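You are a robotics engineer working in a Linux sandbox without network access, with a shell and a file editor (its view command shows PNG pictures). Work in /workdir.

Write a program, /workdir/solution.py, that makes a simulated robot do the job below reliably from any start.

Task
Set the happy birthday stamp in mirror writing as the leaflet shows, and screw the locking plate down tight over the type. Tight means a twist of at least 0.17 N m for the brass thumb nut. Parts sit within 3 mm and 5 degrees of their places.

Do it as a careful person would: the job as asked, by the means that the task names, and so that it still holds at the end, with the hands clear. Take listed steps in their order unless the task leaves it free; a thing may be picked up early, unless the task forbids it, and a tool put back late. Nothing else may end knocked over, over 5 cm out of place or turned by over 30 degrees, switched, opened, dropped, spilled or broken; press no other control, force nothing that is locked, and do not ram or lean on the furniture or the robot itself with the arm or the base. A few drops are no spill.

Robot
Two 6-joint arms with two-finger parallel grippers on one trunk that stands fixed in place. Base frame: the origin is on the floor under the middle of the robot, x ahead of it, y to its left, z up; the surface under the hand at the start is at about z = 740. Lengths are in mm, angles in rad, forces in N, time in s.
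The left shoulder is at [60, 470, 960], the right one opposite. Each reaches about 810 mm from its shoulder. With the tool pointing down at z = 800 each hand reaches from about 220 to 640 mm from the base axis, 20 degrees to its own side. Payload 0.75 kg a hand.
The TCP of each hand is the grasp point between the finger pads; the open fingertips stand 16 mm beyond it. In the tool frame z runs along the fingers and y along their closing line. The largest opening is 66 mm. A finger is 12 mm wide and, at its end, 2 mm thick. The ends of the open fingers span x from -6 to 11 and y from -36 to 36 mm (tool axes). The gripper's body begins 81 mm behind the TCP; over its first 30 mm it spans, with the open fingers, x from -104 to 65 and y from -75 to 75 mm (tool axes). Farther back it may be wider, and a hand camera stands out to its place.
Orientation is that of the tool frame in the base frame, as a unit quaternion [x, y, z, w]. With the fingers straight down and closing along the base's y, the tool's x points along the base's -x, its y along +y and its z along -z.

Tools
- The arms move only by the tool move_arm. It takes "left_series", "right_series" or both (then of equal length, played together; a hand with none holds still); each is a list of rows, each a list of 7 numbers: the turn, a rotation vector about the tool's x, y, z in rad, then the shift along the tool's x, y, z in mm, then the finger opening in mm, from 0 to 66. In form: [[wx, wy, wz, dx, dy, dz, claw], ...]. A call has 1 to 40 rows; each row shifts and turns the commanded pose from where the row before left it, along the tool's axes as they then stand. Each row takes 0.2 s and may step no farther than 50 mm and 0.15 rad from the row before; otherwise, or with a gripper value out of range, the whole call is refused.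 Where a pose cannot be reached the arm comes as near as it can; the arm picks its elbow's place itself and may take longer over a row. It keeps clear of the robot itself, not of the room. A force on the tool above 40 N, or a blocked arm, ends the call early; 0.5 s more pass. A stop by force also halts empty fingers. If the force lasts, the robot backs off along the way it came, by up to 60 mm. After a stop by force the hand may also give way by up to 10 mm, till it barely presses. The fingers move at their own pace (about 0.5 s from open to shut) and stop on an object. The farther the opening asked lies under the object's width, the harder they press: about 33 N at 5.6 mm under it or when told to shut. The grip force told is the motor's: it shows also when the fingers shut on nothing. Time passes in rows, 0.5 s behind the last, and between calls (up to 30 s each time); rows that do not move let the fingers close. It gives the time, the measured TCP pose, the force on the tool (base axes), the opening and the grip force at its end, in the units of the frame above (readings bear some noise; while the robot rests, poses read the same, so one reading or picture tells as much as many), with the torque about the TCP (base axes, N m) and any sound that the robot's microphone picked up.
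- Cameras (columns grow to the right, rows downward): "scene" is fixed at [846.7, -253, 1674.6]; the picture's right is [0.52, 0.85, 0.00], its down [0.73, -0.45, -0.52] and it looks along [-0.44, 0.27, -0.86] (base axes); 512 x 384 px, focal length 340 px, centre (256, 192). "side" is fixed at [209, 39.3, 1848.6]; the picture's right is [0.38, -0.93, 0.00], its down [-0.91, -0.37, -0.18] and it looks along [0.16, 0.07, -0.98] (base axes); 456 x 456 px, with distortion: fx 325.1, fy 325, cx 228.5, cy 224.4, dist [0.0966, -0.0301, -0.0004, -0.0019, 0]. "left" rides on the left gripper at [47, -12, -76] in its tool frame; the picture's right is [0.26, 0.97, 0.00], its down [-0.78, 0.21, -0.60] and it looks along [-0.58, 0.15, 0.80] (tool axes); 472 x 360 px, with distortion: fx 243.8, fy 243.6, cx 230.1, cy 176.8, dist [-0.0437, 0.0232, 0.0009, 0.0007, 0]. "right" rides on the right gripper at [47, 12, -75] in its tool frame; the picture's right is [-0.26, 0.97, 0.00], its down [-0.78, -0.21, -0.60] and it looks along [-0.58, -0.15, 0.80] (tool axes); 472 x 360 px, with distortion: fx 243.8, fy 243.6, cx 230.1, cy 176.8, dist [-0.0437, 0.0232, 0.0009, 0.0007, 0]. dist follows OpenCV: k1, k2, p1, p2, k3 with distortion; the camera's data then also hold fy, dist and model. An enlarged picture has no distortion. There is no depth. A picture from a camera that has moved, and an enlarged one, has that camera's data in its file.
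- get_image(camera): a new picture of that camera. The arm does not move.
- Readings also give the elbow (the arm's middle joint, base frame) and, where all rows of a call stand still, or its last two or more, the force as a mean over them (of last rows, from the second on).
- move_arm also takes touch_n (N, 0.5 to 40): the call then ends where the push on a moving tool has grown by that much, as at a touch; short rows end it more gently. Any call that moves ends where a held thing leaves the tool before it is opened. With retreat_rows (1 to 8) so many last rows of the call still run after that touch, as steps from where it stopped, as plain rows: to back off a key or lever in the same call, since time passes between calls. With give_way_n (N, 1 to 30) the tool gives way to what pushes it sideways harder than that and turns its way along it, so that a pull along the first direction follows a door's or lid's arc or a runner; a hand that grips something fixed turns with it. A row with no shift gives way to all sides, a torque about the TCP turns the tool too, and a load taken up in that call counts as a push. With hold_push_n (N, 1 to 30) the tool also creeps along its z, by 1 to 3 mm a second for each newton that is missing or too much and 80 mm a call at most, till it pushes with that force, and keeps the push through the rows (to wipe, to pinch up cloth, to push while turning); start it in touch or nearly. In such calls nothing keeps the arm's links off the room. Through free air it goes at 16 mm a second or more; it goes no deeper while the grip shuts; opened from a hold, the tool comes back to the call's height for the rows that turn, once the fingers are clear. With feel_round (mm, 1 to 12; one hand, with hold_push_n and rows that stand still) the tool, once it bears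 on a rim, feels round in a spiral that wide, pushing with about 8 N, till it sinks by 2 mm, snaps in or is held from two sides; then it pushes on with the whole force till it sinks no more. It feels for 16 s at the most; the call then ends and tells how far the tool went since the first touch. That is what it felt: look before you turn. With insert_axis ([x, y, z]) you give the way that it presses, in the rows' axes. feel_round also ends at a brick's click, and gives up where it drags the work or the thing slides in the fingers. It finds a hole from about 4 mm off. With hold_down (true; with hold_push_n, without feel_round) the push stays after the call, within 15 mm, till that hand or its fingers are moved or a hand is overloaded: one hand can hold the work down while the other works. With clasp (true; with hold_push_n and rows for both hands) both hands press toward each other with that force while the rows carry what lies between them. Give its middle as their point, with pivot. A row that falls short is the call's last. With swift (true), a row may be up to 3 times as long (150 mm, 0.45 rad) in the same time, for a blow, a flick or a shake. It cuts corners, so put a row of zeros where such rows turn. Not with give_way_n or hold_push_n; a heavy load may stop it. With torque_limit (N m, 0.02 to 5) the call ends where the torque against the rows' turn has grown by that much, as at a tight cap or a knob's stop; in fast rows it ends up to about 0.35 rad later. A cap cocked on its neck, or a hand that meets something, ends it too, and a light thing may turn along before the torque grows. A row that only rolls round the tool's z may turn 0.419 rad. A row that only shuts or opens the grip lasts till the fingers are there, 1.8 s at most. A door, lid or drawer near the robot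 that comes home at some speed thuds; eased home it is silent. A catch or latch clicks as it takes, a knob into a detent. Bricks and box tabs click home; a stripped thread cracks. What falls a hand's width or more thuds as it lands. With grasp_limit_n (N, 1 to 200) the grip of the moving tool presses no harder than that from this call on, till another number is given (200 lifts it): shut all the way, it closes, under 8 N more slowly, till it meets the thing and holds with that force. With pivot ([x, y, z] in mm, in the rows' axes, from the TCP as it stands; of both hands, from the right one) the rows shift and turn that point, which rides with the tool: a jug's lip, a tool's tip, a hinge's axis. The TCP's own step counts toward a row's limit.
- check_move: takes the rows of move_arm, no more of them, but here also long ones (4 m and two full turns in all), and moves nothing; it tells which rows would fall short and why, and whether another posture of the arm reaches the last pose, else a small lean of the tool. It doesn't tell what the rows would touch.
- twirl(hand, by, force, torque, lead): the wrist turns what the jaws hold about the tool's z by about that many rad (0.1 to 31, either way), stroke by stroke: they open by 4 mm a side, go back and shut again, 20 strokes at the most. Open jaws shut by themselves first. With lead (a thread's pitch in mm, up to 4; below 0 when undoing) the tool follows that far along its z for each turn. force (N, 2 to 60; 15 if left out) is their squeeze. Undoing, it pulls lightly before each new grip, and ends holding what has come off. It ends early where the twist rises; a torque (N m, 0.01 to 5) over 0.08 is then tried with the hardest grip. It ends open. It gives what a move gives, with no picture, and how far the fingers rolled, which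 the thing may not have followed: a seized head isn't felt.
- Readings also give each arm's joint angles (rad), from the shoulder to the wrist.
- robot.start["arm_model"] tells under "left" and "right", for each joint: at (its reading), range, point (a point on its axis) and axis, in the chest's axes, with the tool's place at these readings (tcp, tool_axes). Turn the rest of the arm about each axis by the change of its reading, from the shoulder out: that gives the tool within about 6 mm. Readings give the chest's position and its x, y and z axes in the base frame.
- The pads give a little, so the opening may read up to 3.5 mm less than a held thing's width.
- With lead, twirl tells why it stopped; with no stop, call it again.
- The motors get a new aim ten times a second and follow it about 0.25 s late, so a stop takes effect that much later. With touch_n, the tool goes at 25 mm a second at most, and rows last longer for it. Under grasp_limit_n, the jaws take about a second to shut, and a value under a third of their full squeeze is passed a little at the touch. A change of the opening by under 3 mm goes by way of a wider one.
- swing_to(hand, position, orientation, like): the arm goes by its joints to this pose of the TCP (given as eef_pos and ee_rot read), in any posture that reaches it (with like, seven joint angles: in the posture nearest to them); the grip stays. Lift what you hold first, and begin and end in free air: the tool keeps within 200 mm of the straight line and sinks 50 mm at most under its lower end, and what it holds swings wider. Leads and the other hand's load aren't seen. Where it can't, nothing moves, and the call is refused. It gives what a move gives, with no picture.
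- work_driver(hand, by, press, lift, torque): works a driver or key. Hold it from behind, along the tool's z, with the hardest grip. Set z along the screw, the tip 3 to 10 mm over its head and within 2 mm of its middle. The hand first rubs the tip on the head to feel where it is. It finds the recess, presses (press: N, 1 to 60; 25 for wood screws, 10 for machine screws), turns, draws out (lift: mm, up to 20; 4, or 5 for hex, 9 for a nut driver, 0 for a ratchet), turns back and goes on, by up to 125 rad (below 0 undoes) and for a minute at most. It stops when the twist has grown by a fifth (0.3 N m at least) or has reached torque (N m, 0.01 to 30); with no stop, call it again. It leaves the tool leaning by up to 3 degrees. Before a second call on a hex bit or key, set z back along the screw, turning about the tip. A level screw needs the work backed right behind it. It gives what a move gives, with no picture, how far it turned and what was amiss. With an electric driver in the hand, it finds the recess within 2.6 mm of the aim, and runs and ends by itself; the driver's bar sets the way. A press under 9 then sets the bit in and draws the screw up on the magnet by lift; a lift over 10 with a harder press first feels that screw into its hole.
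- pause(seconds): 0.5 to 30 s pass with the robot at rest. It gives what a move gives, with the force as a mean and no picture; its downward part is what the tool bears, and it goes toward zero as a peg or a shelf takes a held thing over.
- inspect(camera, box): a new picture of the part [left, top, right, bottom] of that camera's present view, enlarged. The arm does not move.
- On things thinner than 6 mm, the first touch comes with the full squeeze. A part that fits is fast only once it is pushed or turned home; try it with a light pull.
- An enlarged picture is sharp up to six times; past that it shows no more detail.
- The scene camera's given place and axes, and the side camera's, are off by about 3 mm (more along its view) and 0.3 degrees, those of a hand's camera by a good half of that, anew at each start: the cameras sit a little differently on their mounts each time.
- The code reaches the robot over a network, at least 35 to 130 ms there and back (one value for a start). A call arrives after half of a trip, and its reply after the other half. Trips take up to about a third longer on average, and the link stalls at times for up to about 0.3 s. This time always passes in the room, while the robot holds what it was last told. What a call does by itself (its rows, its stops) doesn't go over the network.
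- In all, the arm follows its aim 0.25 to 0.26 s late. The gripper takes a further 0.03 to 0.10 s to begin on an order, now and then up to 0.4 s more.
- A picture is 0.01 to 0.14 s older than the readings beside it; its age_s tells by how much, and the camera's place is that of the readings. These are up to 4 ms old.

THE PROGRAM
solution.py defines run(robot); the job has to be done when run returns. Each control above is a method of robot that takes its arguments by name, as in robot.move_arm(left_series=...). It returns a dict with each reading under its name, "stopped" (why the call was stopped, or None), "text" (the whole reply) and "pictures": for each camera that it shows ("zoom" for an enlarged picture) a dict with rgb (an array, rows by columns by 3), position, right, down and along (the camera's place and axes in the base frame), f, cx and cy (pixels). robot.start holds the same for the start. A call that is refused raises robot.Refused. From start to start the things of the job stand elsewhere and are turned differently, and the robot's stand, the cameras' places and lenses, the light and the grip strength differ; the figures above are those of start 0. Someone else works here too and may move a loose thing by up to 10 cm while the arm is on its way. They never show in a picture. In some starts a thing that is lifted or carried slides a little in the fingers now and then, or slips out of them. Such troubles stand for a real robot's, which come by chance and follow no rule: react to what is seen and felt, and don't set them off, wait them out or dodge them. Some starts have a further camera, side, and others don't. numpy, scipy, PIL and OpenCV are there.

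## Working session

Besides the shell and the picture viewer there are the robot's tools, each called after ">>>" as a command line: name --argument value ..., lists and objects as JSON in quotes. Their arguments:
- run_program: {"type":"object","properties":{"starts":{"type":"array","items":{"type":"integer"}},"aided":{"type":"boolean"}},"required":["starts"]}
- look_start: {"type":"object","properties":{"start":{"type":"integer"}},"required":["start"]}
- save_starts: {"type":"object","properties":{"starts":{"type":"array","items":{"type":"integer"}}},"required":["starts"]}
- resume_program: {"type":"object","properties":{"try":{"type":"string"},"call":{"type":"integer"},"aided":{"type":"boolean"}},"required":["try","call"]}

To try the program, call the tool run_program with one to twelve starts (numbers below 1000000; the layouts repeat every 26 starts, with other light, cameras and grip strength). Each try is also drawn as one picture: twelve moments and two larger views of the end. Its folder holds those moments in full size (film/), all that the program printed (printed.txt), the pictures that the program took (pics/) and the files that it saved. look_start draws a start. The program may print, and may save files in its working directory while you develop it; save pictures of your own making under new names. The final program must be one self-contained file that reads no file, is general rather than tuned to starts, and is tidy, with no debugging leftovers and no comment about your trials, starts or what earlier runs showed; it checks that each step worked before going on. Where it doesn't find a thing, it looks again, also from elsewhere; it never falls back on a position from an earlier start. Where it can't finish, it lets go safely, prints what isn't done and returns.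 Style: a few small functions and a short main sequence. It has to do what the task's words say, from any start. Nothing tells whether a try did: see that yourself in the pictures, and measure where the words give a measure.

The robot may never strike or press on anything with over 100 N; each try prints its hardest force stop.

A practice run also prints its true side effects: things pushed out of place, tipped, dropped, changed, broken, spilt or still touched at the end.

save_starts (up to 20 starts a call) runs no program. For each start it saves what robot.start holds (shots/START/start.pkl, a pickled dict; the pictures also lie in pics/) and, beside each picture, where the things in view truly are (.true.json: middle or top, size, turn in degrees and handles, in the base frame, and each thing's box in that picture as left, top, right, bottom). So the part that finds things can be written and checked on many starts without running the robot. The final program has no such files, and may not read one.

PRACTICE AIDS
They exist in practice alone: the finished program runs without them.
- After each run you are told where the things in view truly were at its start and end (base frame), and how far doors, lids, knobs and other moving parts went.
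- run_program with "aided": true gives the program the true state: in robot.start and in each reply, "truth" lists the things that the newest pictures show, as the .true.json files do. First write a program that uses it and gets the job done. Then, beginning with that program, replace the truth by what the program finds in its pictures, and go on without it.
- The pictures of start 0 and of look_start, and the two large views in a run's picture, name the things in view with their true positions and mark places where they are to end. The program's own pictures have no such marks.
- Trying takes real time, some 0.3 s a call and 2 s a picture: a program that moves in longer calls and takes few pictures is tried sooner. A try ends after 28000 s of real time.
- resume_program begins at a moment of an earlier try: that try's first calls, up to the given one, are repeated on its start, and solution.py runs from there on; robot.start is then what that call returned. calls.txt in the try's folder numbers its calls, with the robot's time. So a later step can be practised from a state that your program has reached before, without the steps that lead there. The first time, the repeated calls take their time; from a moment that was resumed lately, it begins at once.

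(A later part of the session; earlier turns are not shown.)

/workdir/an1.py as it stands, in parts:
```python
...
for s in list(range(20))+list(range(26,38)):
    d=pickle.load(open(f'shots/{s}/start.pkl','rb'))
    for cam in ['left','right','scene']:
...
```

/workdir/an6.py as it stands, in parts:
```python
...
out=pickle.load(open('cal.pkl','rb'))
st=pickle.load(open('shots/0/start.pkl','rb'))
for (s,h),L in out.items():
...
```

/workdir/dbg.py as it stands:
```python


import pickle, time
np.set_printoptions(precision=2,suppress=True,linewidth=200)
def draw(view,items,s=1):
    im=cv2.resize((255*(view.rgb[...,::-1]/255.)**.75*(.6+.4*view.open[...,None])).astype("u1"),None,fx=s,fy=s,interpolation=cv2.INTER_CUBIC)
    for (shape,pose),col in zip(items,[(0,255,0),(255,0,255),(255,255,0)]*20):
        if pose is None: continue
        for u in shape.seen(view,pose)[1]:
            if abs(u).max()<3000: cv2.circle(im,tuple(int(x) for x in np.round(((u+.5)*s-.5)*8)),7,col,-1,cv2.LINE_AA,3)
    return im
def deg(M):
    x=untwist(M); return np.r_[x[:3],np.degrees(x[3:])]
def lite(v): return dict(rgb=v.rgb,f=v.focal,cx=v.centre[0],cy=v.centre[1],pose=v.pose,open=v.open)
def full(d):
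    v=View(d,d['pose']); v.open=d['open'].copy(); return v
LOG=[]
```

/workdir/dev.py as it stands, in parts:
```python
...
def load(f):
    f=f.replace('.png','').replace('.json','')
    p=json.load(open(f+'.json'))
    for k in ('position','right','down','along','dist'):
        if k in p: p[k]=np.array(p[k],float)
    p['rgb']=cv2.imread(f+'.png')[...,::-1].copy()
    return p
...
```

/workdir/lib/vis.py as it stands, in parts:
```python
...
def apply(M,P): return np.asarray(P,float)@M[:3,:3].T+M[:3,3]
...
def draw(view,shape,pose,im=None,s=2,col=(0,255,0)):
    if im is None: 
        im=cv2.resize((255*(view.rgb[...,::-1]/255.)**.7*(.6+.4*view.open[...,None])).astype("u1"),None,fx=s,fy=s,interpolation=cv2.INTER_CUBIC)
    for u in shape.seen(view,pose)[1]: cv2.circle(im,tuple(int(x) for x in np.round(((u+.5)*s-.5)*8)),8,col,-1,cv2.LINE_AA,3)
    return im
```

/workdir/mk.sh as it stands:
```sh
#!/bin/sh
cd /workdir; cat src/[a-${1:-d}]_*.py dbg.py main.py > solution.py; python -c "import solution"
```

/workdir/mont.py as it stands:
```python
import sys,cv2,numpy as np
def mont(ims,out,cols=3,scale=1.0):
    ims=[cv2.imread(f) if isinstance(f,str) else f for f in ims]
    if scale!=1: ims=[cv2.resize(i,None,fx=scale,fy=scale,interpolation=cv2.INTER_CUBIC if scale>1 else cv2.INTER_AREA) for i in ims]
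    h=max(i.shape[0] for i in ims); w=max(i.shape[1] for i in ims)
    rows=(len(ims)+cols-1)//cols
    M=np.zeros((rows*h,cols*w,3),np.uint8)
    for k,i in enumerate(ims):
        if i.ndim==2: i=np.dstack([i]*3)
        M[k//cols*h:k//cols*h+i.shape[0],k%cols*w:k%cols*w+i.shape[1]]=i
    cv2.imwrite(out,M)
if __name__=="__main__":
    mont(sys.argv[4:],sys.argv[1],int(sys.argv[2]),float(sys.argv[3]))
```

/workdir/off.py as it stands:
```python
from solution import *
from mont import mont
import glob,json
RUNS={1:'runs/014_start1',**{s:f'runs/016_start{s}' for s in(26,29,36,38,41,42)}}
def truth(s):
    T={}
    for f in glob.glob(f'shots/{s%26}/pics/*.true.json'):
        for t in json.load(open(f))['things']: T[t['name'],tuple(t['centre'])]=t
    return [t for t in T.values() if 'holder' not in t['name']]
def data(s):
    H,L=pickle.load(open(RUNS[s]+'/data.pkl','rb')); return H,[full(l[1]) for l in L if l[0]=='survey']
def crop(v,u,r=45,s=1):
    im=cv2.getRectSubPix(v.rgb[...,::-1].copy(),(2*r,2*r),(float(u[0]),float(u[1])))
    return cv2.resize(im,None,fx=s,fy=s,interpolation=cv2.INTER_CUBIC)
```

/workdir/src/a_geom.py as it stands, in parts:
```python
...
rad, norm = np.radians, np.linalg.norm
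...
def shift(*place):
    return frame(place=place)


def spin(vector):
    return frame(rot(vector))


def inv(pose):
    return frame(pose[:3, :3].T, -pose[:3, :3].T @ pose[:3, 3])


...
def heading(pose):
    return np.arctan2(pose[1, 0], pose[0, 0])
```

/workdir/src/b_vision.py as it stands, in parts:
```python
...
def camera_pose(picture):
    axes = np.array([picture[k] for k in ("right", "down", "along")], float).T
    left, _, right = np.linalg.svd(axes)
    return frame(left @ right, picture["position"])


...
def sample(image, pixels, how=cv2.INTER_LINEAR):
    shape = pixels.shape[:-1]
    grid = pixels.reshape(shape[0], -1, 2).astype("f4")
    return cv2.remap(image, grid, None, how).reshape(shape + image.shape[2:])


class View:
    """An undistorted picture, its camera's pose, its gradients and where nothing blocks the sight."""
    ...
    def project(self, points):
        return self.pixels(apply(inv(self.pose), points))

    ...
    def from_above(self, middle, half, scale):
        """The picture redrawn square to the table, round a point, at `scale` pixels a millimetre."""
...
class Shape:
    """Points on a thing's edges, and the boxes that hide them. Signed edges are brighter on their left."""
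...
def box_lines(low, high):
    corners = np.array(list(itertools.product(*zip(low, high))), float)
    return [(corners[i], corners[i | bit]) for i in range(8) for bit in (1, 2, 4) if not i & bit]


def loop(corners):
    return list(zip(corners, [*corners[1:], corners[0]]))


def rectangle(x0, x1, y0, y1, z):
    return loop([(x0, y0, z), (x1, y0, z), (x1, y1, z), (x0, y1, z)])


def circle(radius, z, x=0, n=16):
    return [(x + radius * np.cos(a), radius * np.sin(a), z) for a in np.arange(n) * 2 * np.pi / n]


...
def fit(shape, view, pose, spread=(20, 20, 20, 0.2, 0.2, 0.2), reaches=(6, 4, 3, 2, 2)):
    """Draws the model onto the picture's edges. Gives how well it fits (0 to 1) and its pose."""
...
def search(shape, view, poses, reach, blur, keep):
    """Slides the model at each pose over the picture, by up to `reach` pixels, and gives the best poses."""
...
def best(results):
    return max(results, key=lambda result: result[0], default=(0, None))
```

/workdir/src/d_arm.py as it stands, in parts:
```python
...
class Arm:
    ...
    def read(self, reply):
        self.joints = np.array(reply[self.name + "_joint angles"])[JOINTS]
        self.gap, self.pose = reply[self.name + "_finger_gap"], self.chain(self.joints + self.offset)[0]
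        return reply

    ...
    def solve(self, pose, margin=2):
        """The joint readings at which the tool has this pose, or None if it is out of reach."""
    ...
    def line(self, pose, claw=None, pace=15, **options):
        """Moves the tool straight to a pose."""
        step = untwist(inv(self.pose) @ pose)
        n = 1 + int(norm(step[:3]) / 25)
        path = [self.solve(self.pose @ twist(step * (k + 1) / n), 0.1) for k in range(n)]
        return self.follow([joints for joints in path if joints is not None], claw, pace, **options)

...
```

View /workdir/start0/pics/000_scene.png

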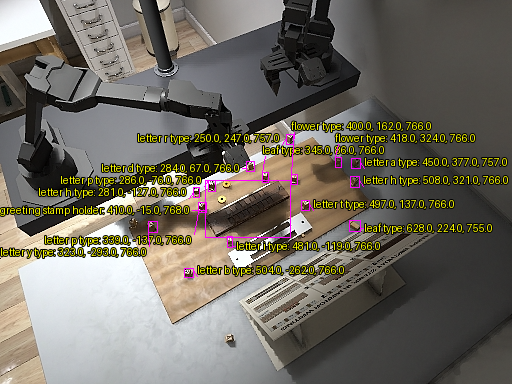

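View /workdir/start0/pics/000_side.png

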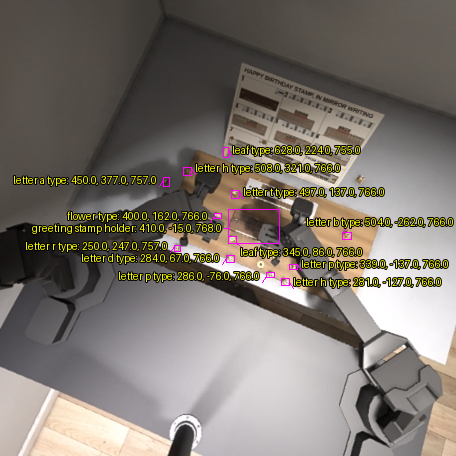

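```bash
cd /workdir && cat shots/0/pics/000_scene.true.json | head -c 1200; echo; python - <<'E'
from off import *
import collections
for s in range(20):
    T=truth(s)
    odd=[(t['name'].replace('letter ','').replace(' type',''),t['centre'],{k:v for k,v in t.items() if k not in('name','centre','box','size')}) for t in T if abs(t['centre'][2]-766)>1.5 and abs(t['centre'][2]-757)>0.6 or t.get('tilt',0)>5]
    print(s,len(T),odd)
E
```

```text
{"time_s": 0.0, "things": [{"name": "greeting stamp holder", "centre": [410.0, -15.0, 768.0], "size": [260.0, 72.0, 38.0], "yaw": -90.0, "tilt": 0, "foot_top_z": [749.0, 787.0], "box": [205, 180, 290, 237]}, {"name": "leaf type", "centre": [345.0, 86.0, 766.0], "size": [14.0, 22.0, 34.0], "yaw": -137.0, "tilt": 0, "foot_top_z": [749.0, 783.0], "box": [262, 172, 268, 182]}, {"name": "flower type", "centre": [418.0, 324.0, 766.0], "size": [14.0, 22.0, 34.0], "yaw": 56.0, "tilt": 0, "foot_top_z": [749.0, 783.0], "box": [335, 157, 341, 167]}, {"name": "letter h type", "centre": [508.0, 321.0, 766.0], "size": [14.0, 22.0, 34.0], "yaw": 2.0, "tilt": 0, "foot_top_z": [749.0, 783.0], "box": [350, 176, 359, 187]}, {"name": "letter a type", "centre": [450.0, 377.0, 757.0], "size": [14.0, 22.0, 34.0], "yaw": 92.0, "tilt": 0, "foot_top_z": [740.0, 774.0], "box": [351, 158, 360, 168]}, {"name": "letter p type", "centre": [286.0, -76.0, 766.0], "size": [14.0, 22.0, 34.0], "yaw": 42.0, "tilt": 0, "foot_top_z": [749.0, 783.0], "box": [208, 180, 215, 191]}, {"name": "letter p type", "centre": [339.0, -137.0, 766.0], "size": [14.0, 22.0, 34.0], "yaw": 25.0, "tilt": 0, "foot_top_z": [749.0, 783.0], "
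0 15 [('leaf', [628.0, 224.0, 755.0], {'yaw': -82.0, 'tilt': 72, 'foot_top_z': [740.0, 771.0]})]
1 15 [('d', [725.0, 298.0, 747.0], {'yaw': 38.0, 'tilt': 90, 'foot_top_z': [740.0, 754.0]})]
2 15 []
3 15 []
4 15 [('b', [407.0, -346.0, 749.0], {'yaw': -173.0, 'tilt': 98, 'foot_top_z': [736.0, 763.0]})]
5 15 [('h', [507.0, 328.0, 756.0], {'yaw': 90.0, 'tilt': 48, 'foot_top_z': [739.0, 772.0]}), ('leaf', [255.0, 237.0, 749.0], {'yaw': 105.0, 'tilt': 98, 'foot_top_z': [736.0, 763.0]}), ('d', [384.0, 353.0, 747.0], {'yaw': -71.0, 'tilt': 90, 'foot_top_z': [740.0, 754.0]})]
6 15 [('flower', [298.0, 186.0, 747.0], {'yaw': -114.0, 'tilt': 90, 'foot_top_z': [740.0, 754.0]})]
7 15 [('p', [436.0, 355.0, 747.0], {'yaw': -174.0, 'tilt': 90, 'foot_top_z': [740.0, 754.0]}), ('d', [684.0, 259.0, 747.0], {'yaw': 51.0, 'tilt': 90, 'foot_top_z': [740.0, 754.0]})]
8 15 [('h', [520.0, 358.0, 747.0], {'yaw': -69.0, 'tilt': 90, 'foot_top_z': [740.0, 754.0]})]
9 15 [('d', [253.0, 252.0, 747.0], {'yaw': -4.0, 'tilt': 90, 'foot_top_z': [740.0, 754.0]})]
10 15 [('flower', [342.0, 359.0, 749.0], {'yaw': 178.0, 'tilt': 98, 'foot_top_z': [736.0, 763.0]}), ('t', [368.0, -387.0, 747.0], {'yaw': -29.0, 'tilt': 90, 'foot_top_z': [740.0, 754.0]})]
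11 15 [('d', [658.0, 313.0, 749.0], {'yaw': -82.0, 'tilt': 98, 'foot_top_z': [736.0, 763.0]})]
12 15 []
13 15 []
14 15 [('i', [394.0, -387.0, 749.0], {'yaw': -22.0, 'tilt': 98, 'foot_top_z': [736.0, 763.0]})]
15 15 []
16 15 [('leaf', [253.0, 103.0, 747.0], {'yaw': 42.0, 'tilt': 90, 'foot_top_z': [740.0, 754.0]}), ('flower', [248.0, 44.0, 747.0], {'yaw': -165.0, 'tilt': 90, 'foot_top_z': [740.0, 754.0]})]
17 15 [('h', [305.0, 244.0, 747.0], {'yaw': -123.0, 'tilt': 90, 'foot_top_z': [740.0, 754.0]})]
18 15 [('a', [300.0, -7.0, 747.0], {'yaw': -25.0, 'tilt': 90, 'foot_top_z': [740.0, 754.0]}), ('flower', [397.0, 406.0, 747.0], {'yaw': -70.0, 'tilt': 90, 'foot_top_z': [740.0, 754.0]}), ('h', [688.0, -215.0, 749.0], {'yaw': 108.0, 'tilt': 98, 'foot_top_z': [736.0, 763.0]})]
19 15 []
```

```bash
cd /workdir && python - <<'E'
from off import *
H,V=data(36)
print(len(V),V[0].size,V[0].focal)
mont([draw(v,[]) for v in V[:20]],'v/a.png',5,0.75)
E
```

```text
35 [472 357] 565.4
```

View /workdir/v/a.png

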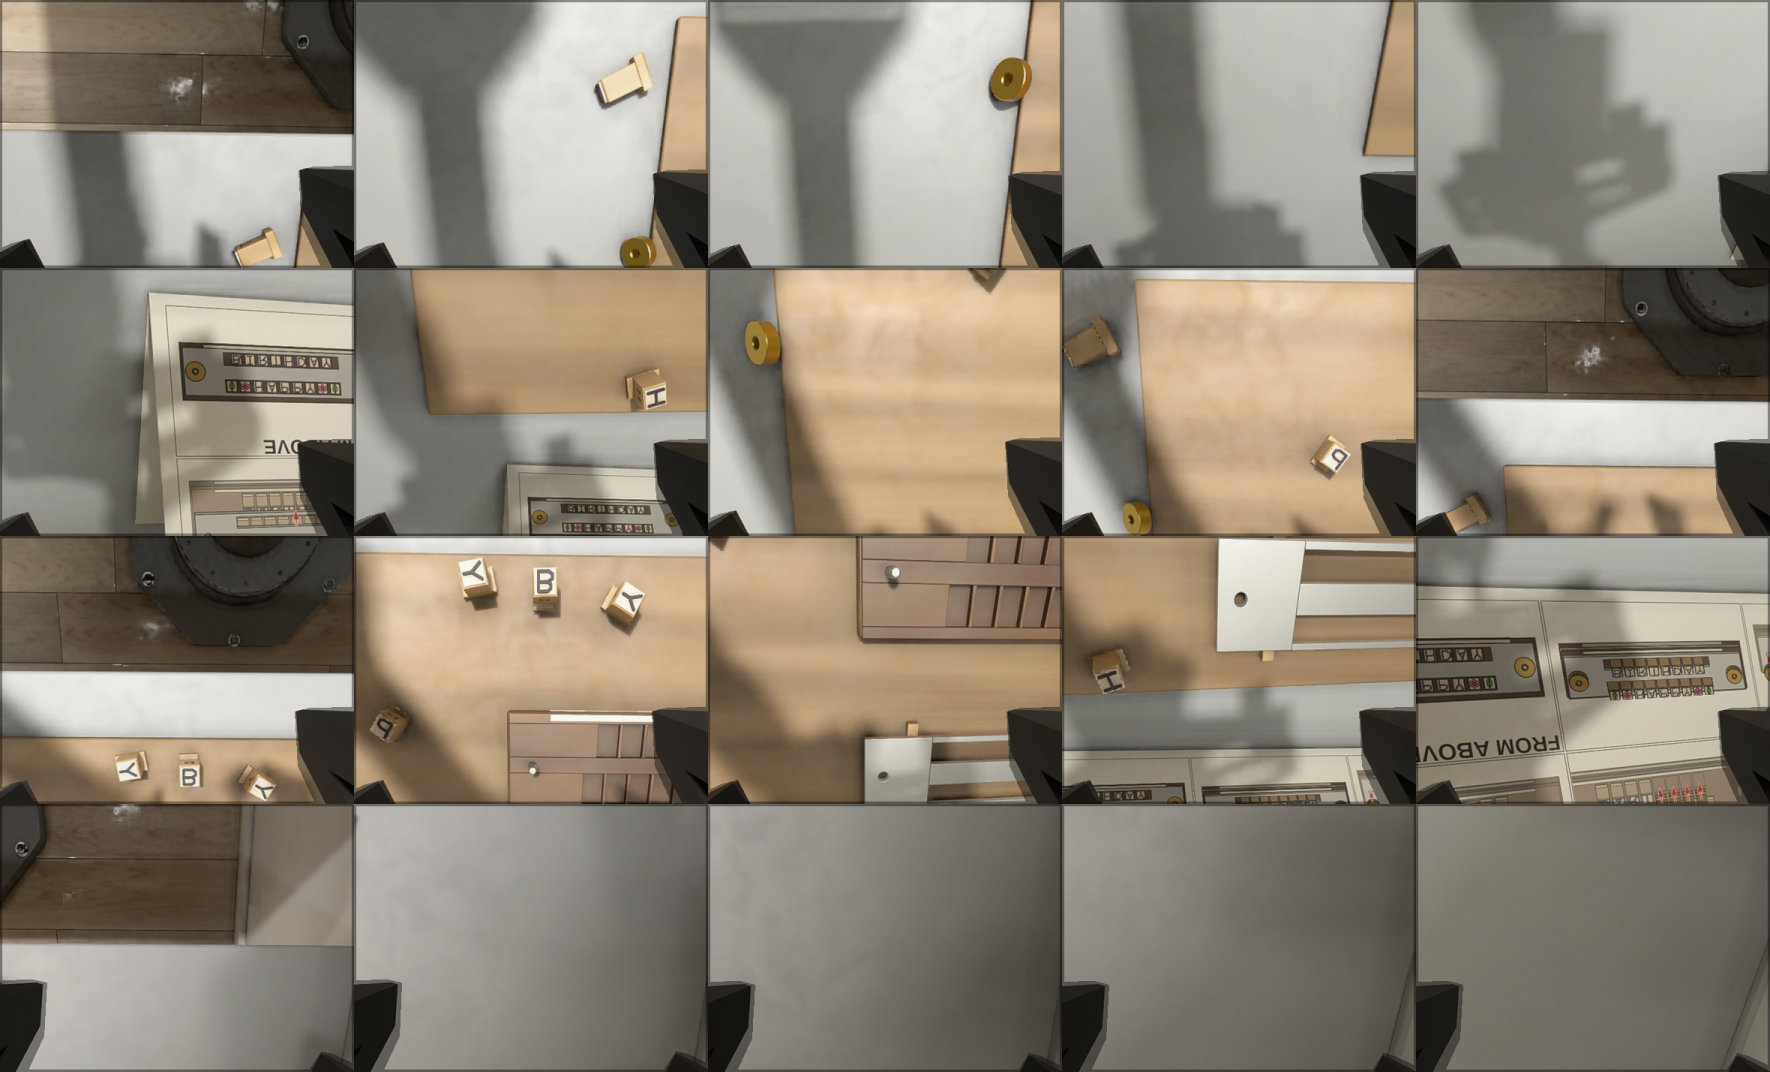

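```bash
cd /workdir && python - <<'E'
from off import *
ims=[]
for s in (0,1,5,7,10,12,15,16,18):
    st=pickle.load(open(f'shots/{s}/start.pkl','rb'))
    for n in ('scene',):
        p=st['pictures'][n]; v=View(p,camera_pose(p)); a=v.from_above(np.array([580,20,745.]),480,.6)
        im=cv2.rotate(draw(a,[]),cv2.ROTATE_90_COUNTERCLOCKWISE)[60:-60]
        cv2.putText(im,str(s),(5,20),0,.7,(0,255,0),2); ims.append(im)
mont(ims,'v/a.png',3,1)
E
```

```text
(no output)
```

View /workdir/v/a.png

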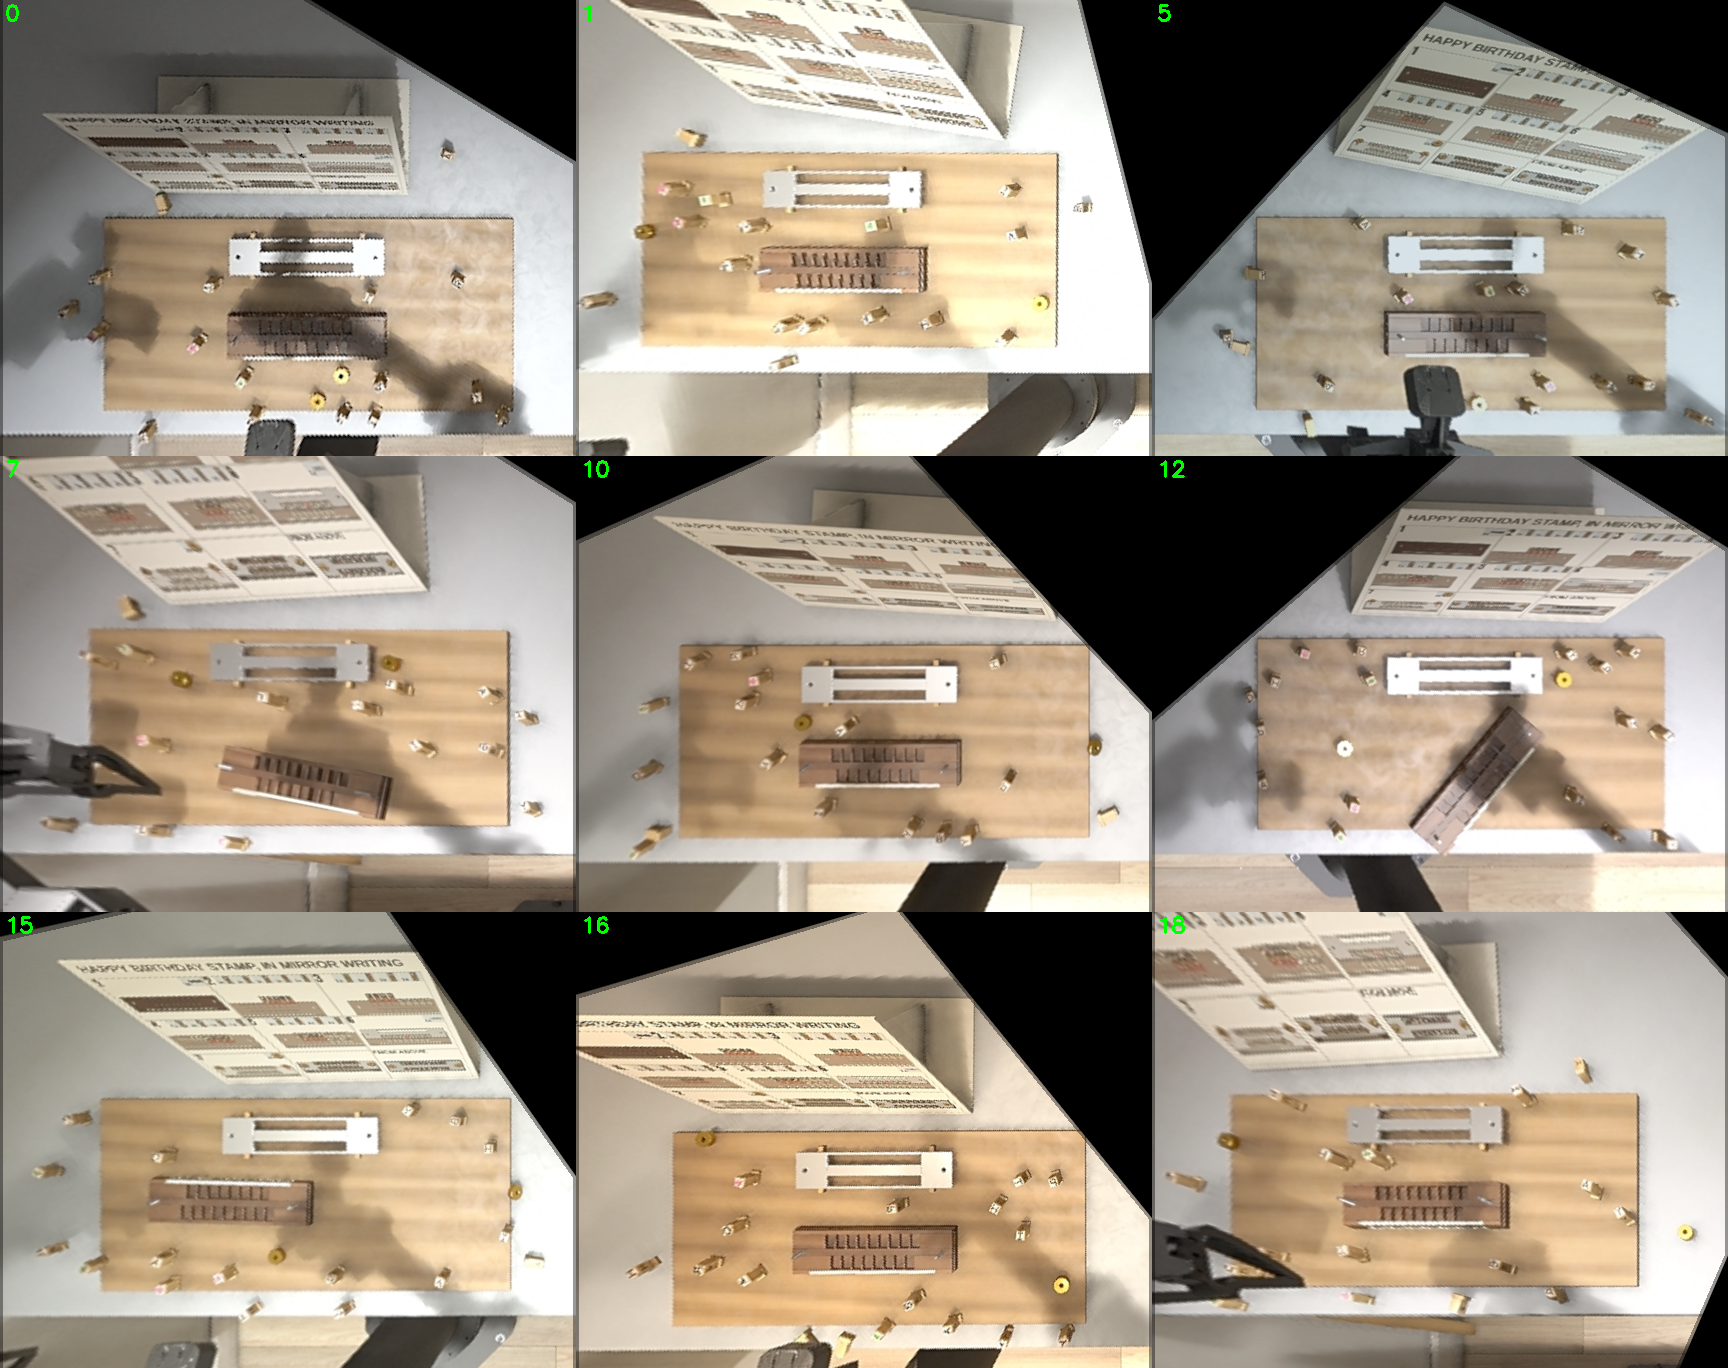

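```bash
cd /workdir && python - <<'E'
from off import *
st=pickle.load(open(f'shots/0/start.pkl','rb'))
ims=[]
for n,(x0,y0) in (('scene',(225,215)),('side',(200,45))):
    im=st['pictures'][n]['rgb'][y0:y0+160,x0:x0+200,::-1]
    im=cv2.resize(im,None,fx=4,fy=4,interpolation=cv2.INTER_CUBIC)
    for i in range(0,200,25):
        cv2.putText(im,str(x0+i),(i*4,10),0,.35,(0,255,0)); cv2.line(im,(i*4+2,0),(i*4+2,640),(0,160,0))
    for i in range(0,160,25):
        cv2.putText(im,str(y0+i),(0,i*4+12),0,.35,(0,255,0)); cv2.line(im,(0,i*4+2),(800,i*4+2),(0,160,0))
    ims.append(im)
mont(ims,'v/a.png',2,1)
print(st['pictures']['side'].keys())
E
```

```text
dict_keys(['position', 'right', 'down', 'along', 'f', 'cx', 'cy', 'fy', 'dist', 'model', 'age_s', 'rgb'])
```

View /workdir/v/a.png

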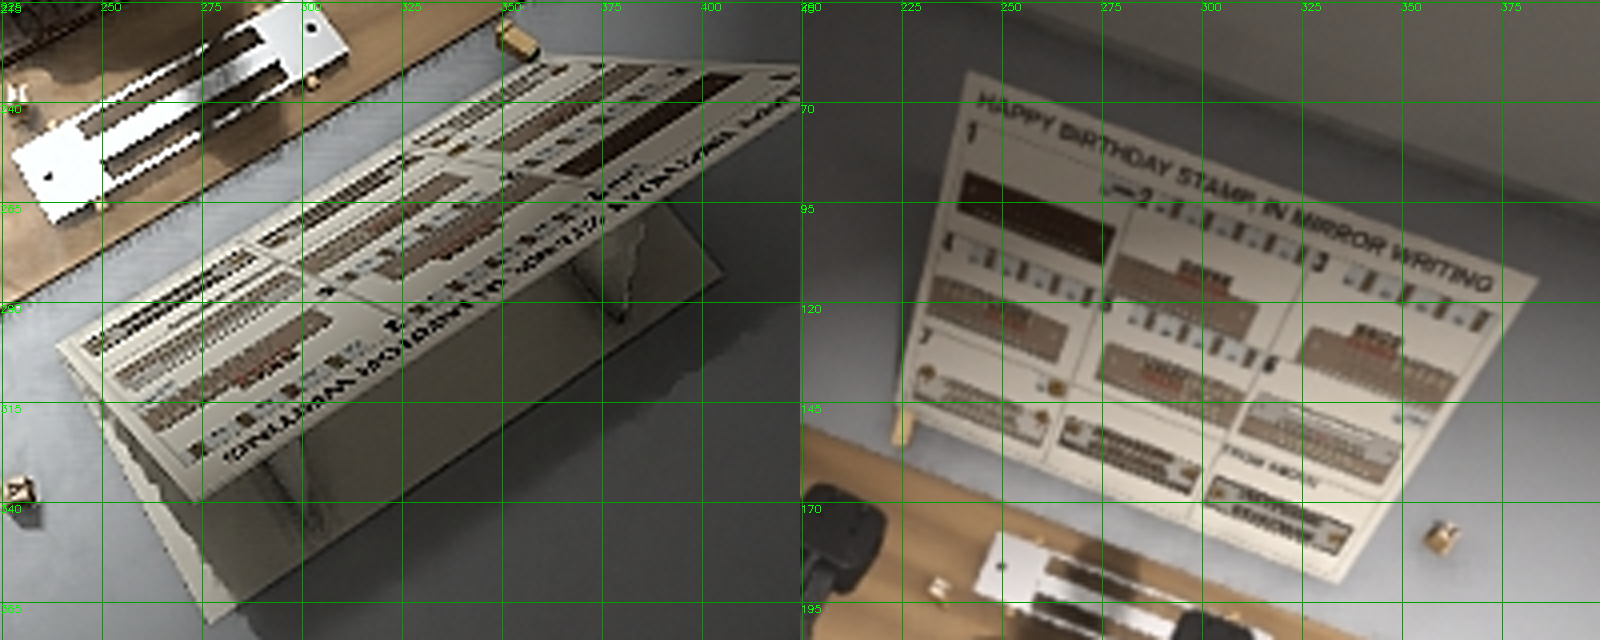

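```bash
cd /workdir && python - <<'E'
from off import *
st=pickle.load(open(f'shots/0/start.pkl','rb'))
def ray(n,u):
    p=st['pictures'][n]; K=np.array([[p['f'],0,p['cx']],[0,p.get('fy',p['f']),p['cy']],[0,0,1]])
    x=cv2.undistortPoints(np.array([[u]],float),K,np.array(p.get('dist',[0]*5),float))[0,0]; C=camera_pose(p); d=C[:3,:3]@np.r_[x,1]; return C[:3,3],d/norm(d)
sc=lambda x,y:(225+(x-1.5)/4,215+(y-1.5)/4); sd=lambda x,y:(200+(x-801.5)/4,45+(y-1.5)/4)
for a,b in [((55,347),(1340,586)),((198,502),(1541,279)),((541,56),(896,406)),((820,66),(966,71))]:
    R=[ray('scene',sc(*a)),ray('side',sd(*b))]; A=sum(np.eye(3)-np.outer(d,d) for o,d in R); B=sum((np.eye(3)-np.outer(d,d))@o for o,d in R); print(np.linalg.solve(A,B))
for u in((208,623),(724,272)):
    o,d=ray('scene',sc(*u)); print(o+d*(742-o[2])/d[2])
E
```

```text
[ 636.92 -181.53  753.51]
[ 788.2  -181.31 1011.61]
[643.07 233.14 757.47]
[ 783.74  230.03 1009.97]
[ 825.94 -181.55  742.  ]
[830.95 240.45 742.  ]
```

```bash
cd /workdir && cat > src/c_things.py <<'E'


# ---------------------------------------------------------------- the things

TABLE, BOARD, RIM, FLOOR, STUD_TOP = 740, 749, 16, 12, 38
LEAFLET_STEPS = [["leaf", "flower", "H", "A", "P"], ["P", "Y", "flower", "leaf"], ["B", "I", "R", "T"], ["H", "D", "A", "Y"]]
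POCKETS = [((n - 1) * 8.4 - i * 16.8, y) for n, y in ((9, 16.8), (8, -16.8)) for i in range(n)]
STUDS = (112, -112)
STROKES = {
    "P": [[(4, -5), (4, 5), (-1.5, 5), (-3.5, 3.7), (-3.5, 0.7), (-1.5, -0.5), (4, -0.5)]],
    "Y": [[(-4, 5), (0, -0.2), (4, 5)], [(0, -0.2), (0, -5)]],
    "B": [[(-1.5, 0.3), (-4, -1.3), (-4, -3.4), (-2, -5), (4, -5), (4, 5), (-1.5, 5), (-3.2, 3.6), (-3.2, 1.5), (-1.5, 0.3),
           (4, 0.3)]],
    "I": [[(-2.6, 5), (2.6, 5)], [(0, 5), (0, -5)], [(-2.6, -5), (2.6, -5)]],
    "H": [[(-4, -5), (-4, 5)], [(4, -5), (4, 5)], [(-4, 0), (4, 0)]],
    "A": [[(-4.1, -5), (0, 5), (4.1, -5)], [(-2.7, -2), (2.7, -2)]],
    "R": [[(4, -5), (4, 5), (-1.5, 5), (-3.5, 3.7), (-3.5, 0.8), (-1.5, -0.4), (4, -0.4)], [(-0.3, -0.5), (-4, -5)]],
    "T": [[(-4, 5), (4, 5)], [(0, 5), (0, -5)]],
    "D": [[(4, -5), (4, 5), (-0.5, 5), (-4, 2.3), (-4, -2.3), (-0.5, -5), (4, -5)]],
    "leaf": [[(0, -5), (x, -2), (x, 2), (0, 5)] for x in (-2.4, -1.2, 0, 1.2, 2.4)],
    "flower": [[p[:2] + np.array(q[:2]) for q in circle(0.9, 0, n=7)] for p in circle(3.5, 0, n=12)[1::2]] + [[(0, -0.4), (0, 0.4)]]}
SYMMETRIC = ("H", "I", "leaf", "flower")

TYPE_BOXES = [[(-7, -11, 0), (7, 11, 6)], [(-7, -7.5, 6), (7, 7.5, 30)], [(-6.2, -6.7, 30), (6.2, 6.7, 32)]]
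TYPE = Shape(box_lines(*TYPE_BOXES[0]) + box_lines(*TYPE_BOXES[1]) + rectangle(-6.2, 6.2, -6.7, 6.7, 32), TYPE_BOXES, 1.5)
NUT = Shape([line for z in (0, 10) for line in loop(circle(12.6, z, n=40)) + loop(circle(4.1, z, n=14))],
            [[(-x, -y, 0), (x, y, 10)] for x, y, _ in circle(12.6, 0, n=24)[1:6]], 3)
HOLDER = Shape(rectangle(-127, 127, -34.6, 34.6, RIM)[1:],
               [[(-127, -34.6, 0), (127, 34.6, RIM)]] + [[(x - 3, -3, RIM), (x + 3, 3, STUD_TOP)] for x in STUDS], 4,
               rectangle(-99.2, 99.2, -34, -29.8, RIM + 0.5)
               + [(b, a) for x, y in POCKETS for a, b in rectangle(x - 7.65, x + 7.65, y - 11.6, y + 11.6, RIM)])
PLATE = Shape([line for z in (0, 4) for line in rectangle(-126, 126, -29, 29, z) + rectangle(-76.2, 76.2, 8.7, 24.9, z)
               + rectangle(-76.2, 76.2, -24.9, -8.7, z)] + [line for x in STUDS for line in loop(circle(3.9, 4, x, 8))],
              [[(-126, -29, 0), (-76.2, 29, 4)], [(76.2, -29, 0), (126, 29, 4)], [(-126, -8.7, 0), (126, 8.7, 4)],
               [(-126, 24.9, 0), (126, 29, 4)], [(-126, -29, 0), (126, -24.9, 4)]], 4)
WORK_BOARD = Shape(rectangle(-160, 160, -340, 340, 0), [[(-160, -340, -9), (160, 340, 0)]], 8)
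LEAFLET = Shape(rectangle(0, 297, -210, 210, 0), [[(0, -210, -3), (297, 210, 0)]], 6)
E
python - <<'E'
import re
s=open('/workdir/src/b_vision.py').read()
print(s.count('def circle'))
E
./mk.sh e; cat > an17.py <<'E'
from off import *
def anywhere(shape,view,poses,half,reach,scale=.5):
    middle=apply(poses[0],shape.points.mean(0))
    above=view.from_above(middle,half,scale)
    return best(fit(shape,view,p,(8,8,2,.01,.01,.05),(4,3,2)) for p in search(shape,above,poses,int(reach*scale),2.2,4))
ims=[]
for s in range(20):
    st=pickle.load(open(f'shots/{s}/start.pkl','rb')); out=[]
    for n in ('scene','side'):
        if n not in st['pictures']: continue
        p=dict(st['pictures'][n])
        if 'dist' in p:
            K=np.array([[p['f'],0,p['cx']],[0,p['fy'],p['cy']],[0,0,1]]); p['rgb']=cv2.undistort(p['rgb'],K,np.array(p['dist'],float)[:5])
        v=View(p,camera_pose(p))
        b=anywhere(WORK_BOARD,v,[shift(480,20,BOARD)@spin(Z*a) for a in rad(np.arange(-12,12.1,1))],500,130)
        l=anywhere(LEAFLET,v,[b[1]@shift(200,0,0)@spin(Z*a)@spin(-Y*rad(60)) for a in rad(np.arange(-25,25.1,1))],400,70)
        out.append(np.r_[b[0],deg(b[1])[[0,1,5]],l[0],(inv(b[1])@l[1])[:3,3],np.degrees(heading(l[1]))].round(2))
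        if n=='scene': ims.append(draw(v,[(WORK_BOARD,b[1]),(LEAFLET,l[1])]))
    print(s,*out)
mont(ims[:12],'v/a.png',4,.9)
E
python an17.py
```

```text
1
0 [  0.77 435.02 -15.44  -0.13   0.83 210.33  48.92   0.86  -1.85] [  0.65 440.12 -17.    -0.03   0.84 200.59  45.28  -0.09  -0.57]
1 [  0.82 544.96  38.03  -0.21   0.63 220.48 -39.61  -5.94  -9.02] [  0.68 542.6   37.42  -0.06   0.84 211.68 -44.97   0.39  -8.03]
2 [  0.77 494.99  36.77  -0.36   0.8  217.   -58.42   1.78   3.85] [  0.69 485.71  38.16   0.21   0.77 217.29 -59.96  -0.57   4.32]
3 [  0.83 490.47  39.8    0.39   0.67 213.17  -6.91   0.61  -2.74] [  0.7  492.1   30.91  -0.01   0.86 210.4   -5.51   0.4   -2.1 ]
4 [  0.8  493.03  33.13  -0.21   0.89 199.45  -9.32  -1.02  -3.29] [  0.68 495.55  35.63   0.08   0.85 200.71 -10.85   0.44  -3.24]
5 [  0.72 437.65 -10.57   0.07   0.85 221.78   5.26   2.44 -11.68] [  0.69 438.95 -13.96  -0.03   0.87 222.8    5.69  -2.44 -11.59]
6 [  0.82 493.98  33.83   0.39   0.82 187.91  10.     4.76   1.86] [  0.74 487.18  33.72   0.24   0.86 188.98  10.74  -1.     0.78]
7 [  0.71 503.24 -12.17   0.02   0.77 212.72   0.68  -2.63   2.11] [  0.79 487.42 -17.97  -0.01   0.76 213.24   1.67  -6.89   3.16]
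8 [  0.84 478.25 -24.94   0.31   0.78 196.9  -19.67   7.1   -4.35] [  0.6  490.55 -15.22  -0.05   0.85 186.1  -20.92   0.77  -2.48]
9 [  0.81 450.75 -21.06   0.02   0.52 188.72 -55.22   2.57   2.3 ] [  0.71 437.4  -11.35  -0.     0.58 200.88 -72.15   1.68   0.76]
10 [  0.82 483.52 -16.04  -0.01   0.71 222.12 -54.55 -13.08  -4.23] [  0.63 490.   -16.85   0.23   0.83 211.45 -75.66   2.07  -3.47]
11 [  0.81 486.42  13.82  -0.08   0.92 227.5  -20.87   2.72  -5.64] [  0.67 480.01  12.52   0.17   0.81 229.61 -16.13  -0.32  -5.26]
12 [  0.73 498.18 -12.69   0.12   0.82 190.16 -26.74  -0.64  -2.69] [  0.59 489.35 -11.58   0.15   0.85 191.91 -26.3    1.28  -2.08]
13 [  0.68 494.05 -22.22   0.08   0.91 216.03 -21.29   3.41   4.99] [  0.67 485.63 -16.61   0.07   0.85 218.01 -20.12  -3.83   4.81]
14 [  0.85 486.22 -17.18  -0.25   0.9  179.09  59.62   2.56  -0.52] [  0.69 488.64 -18.63  -0.34   0.59 187.44  64.38   4.    -0.03]
15 [  0.83 490.02 -13.04   0.07   0.81 187.08 -72.17  -0.55   2.97] [  0.68 490.23 -14.73  -0.13   0.82 188.38 -77.96   0.19   1.3 ]
16 [  0.8  433.8   -7.55  -0.01   0.87 191.77  53.61   6.82  -0.2 ] [  0.64 441.26 -12.61  -0.18   0.82 187.97  58.69   1.91  -1.67]
17 [  0.82 488.1   83.64   0.23   0.81 195.9   54.01   2.52   0.4 ] [  0.63 487.81  87.66  -0.19   0.81 189.12  61.42  -0.58  -1.4 ]
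18 [  0.82 492.48  24.84   0.     0.7  163.65  61.08  -2.03   3.43] [  0.81 491.01  35.32   0.05   0.37 160.2  -46.35  -6.36   0.33]
19 [  0.72 488.42  78.21  -0.08   0.89 228.01  -8.46  -0.     0.15] [  0.68 490.17  91.23   0.23   0.85 226.88  -6.75   1.29  -1.18]
```

```bash
cd /workdir && cat >> an17.py <<'E'
E
python - <<'E'
exec(open('/workdir/an17.py').read().split('ims=[]')[0])
ims=[]
for s in (4,11,13,19,5,17):
    st=pickle.load(open(f'shots/{s}/start.pkl','rb')); p=dict(st['pictures']['side'])
    if 'dist' in p:
        K=np.array([[p['f'],0,p['cx']],[0,p['fy'],p['cy']],[0,0,1]]); p['rgb']=cv2.undistort(p['rgb'],K,np.array(p['dist'],float)[:5])
    v=View(p,camera_pose(p))
    b=anywhere(WORK_BOARD,v,[shift(480,20,BOARD)@spin(Z*a) for a in rad(np.arange(-12,12.1,1))],500,130)
    l=anywhere(LEAFLET,v,[b[1]@shift(200,0,0)@spin(Z*a)@spin(-Y*rad(60)) for a in rad(np.arange(-25,25.1,1))],400,70)[1]
    yy,xx=np.meshgrid(np.arange(220,-220,-.5),np.arange(310,-10,-.5))
    ims.append(sample(v.rgb,v.project(apply(l,np.dstack([xx,yy,0*xx])))).astype(float))
im=np.mean(ims,0); im=(im/im.max()*255).astype('u1')[...,::-1].copy()
for x in range(0,300,20): cv2.putText(im,str(x),(0,int((310-x)*2)+3),0,.35,(0,0,255))
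for y in range(-200,201,40): cv2.putText(im,'|'+str(y),(int((220-y)*2)-2,636),0,.35,(0,0,255))
cv2.imwrite('v/a.png',im)
E
```

```text
(no output)
```

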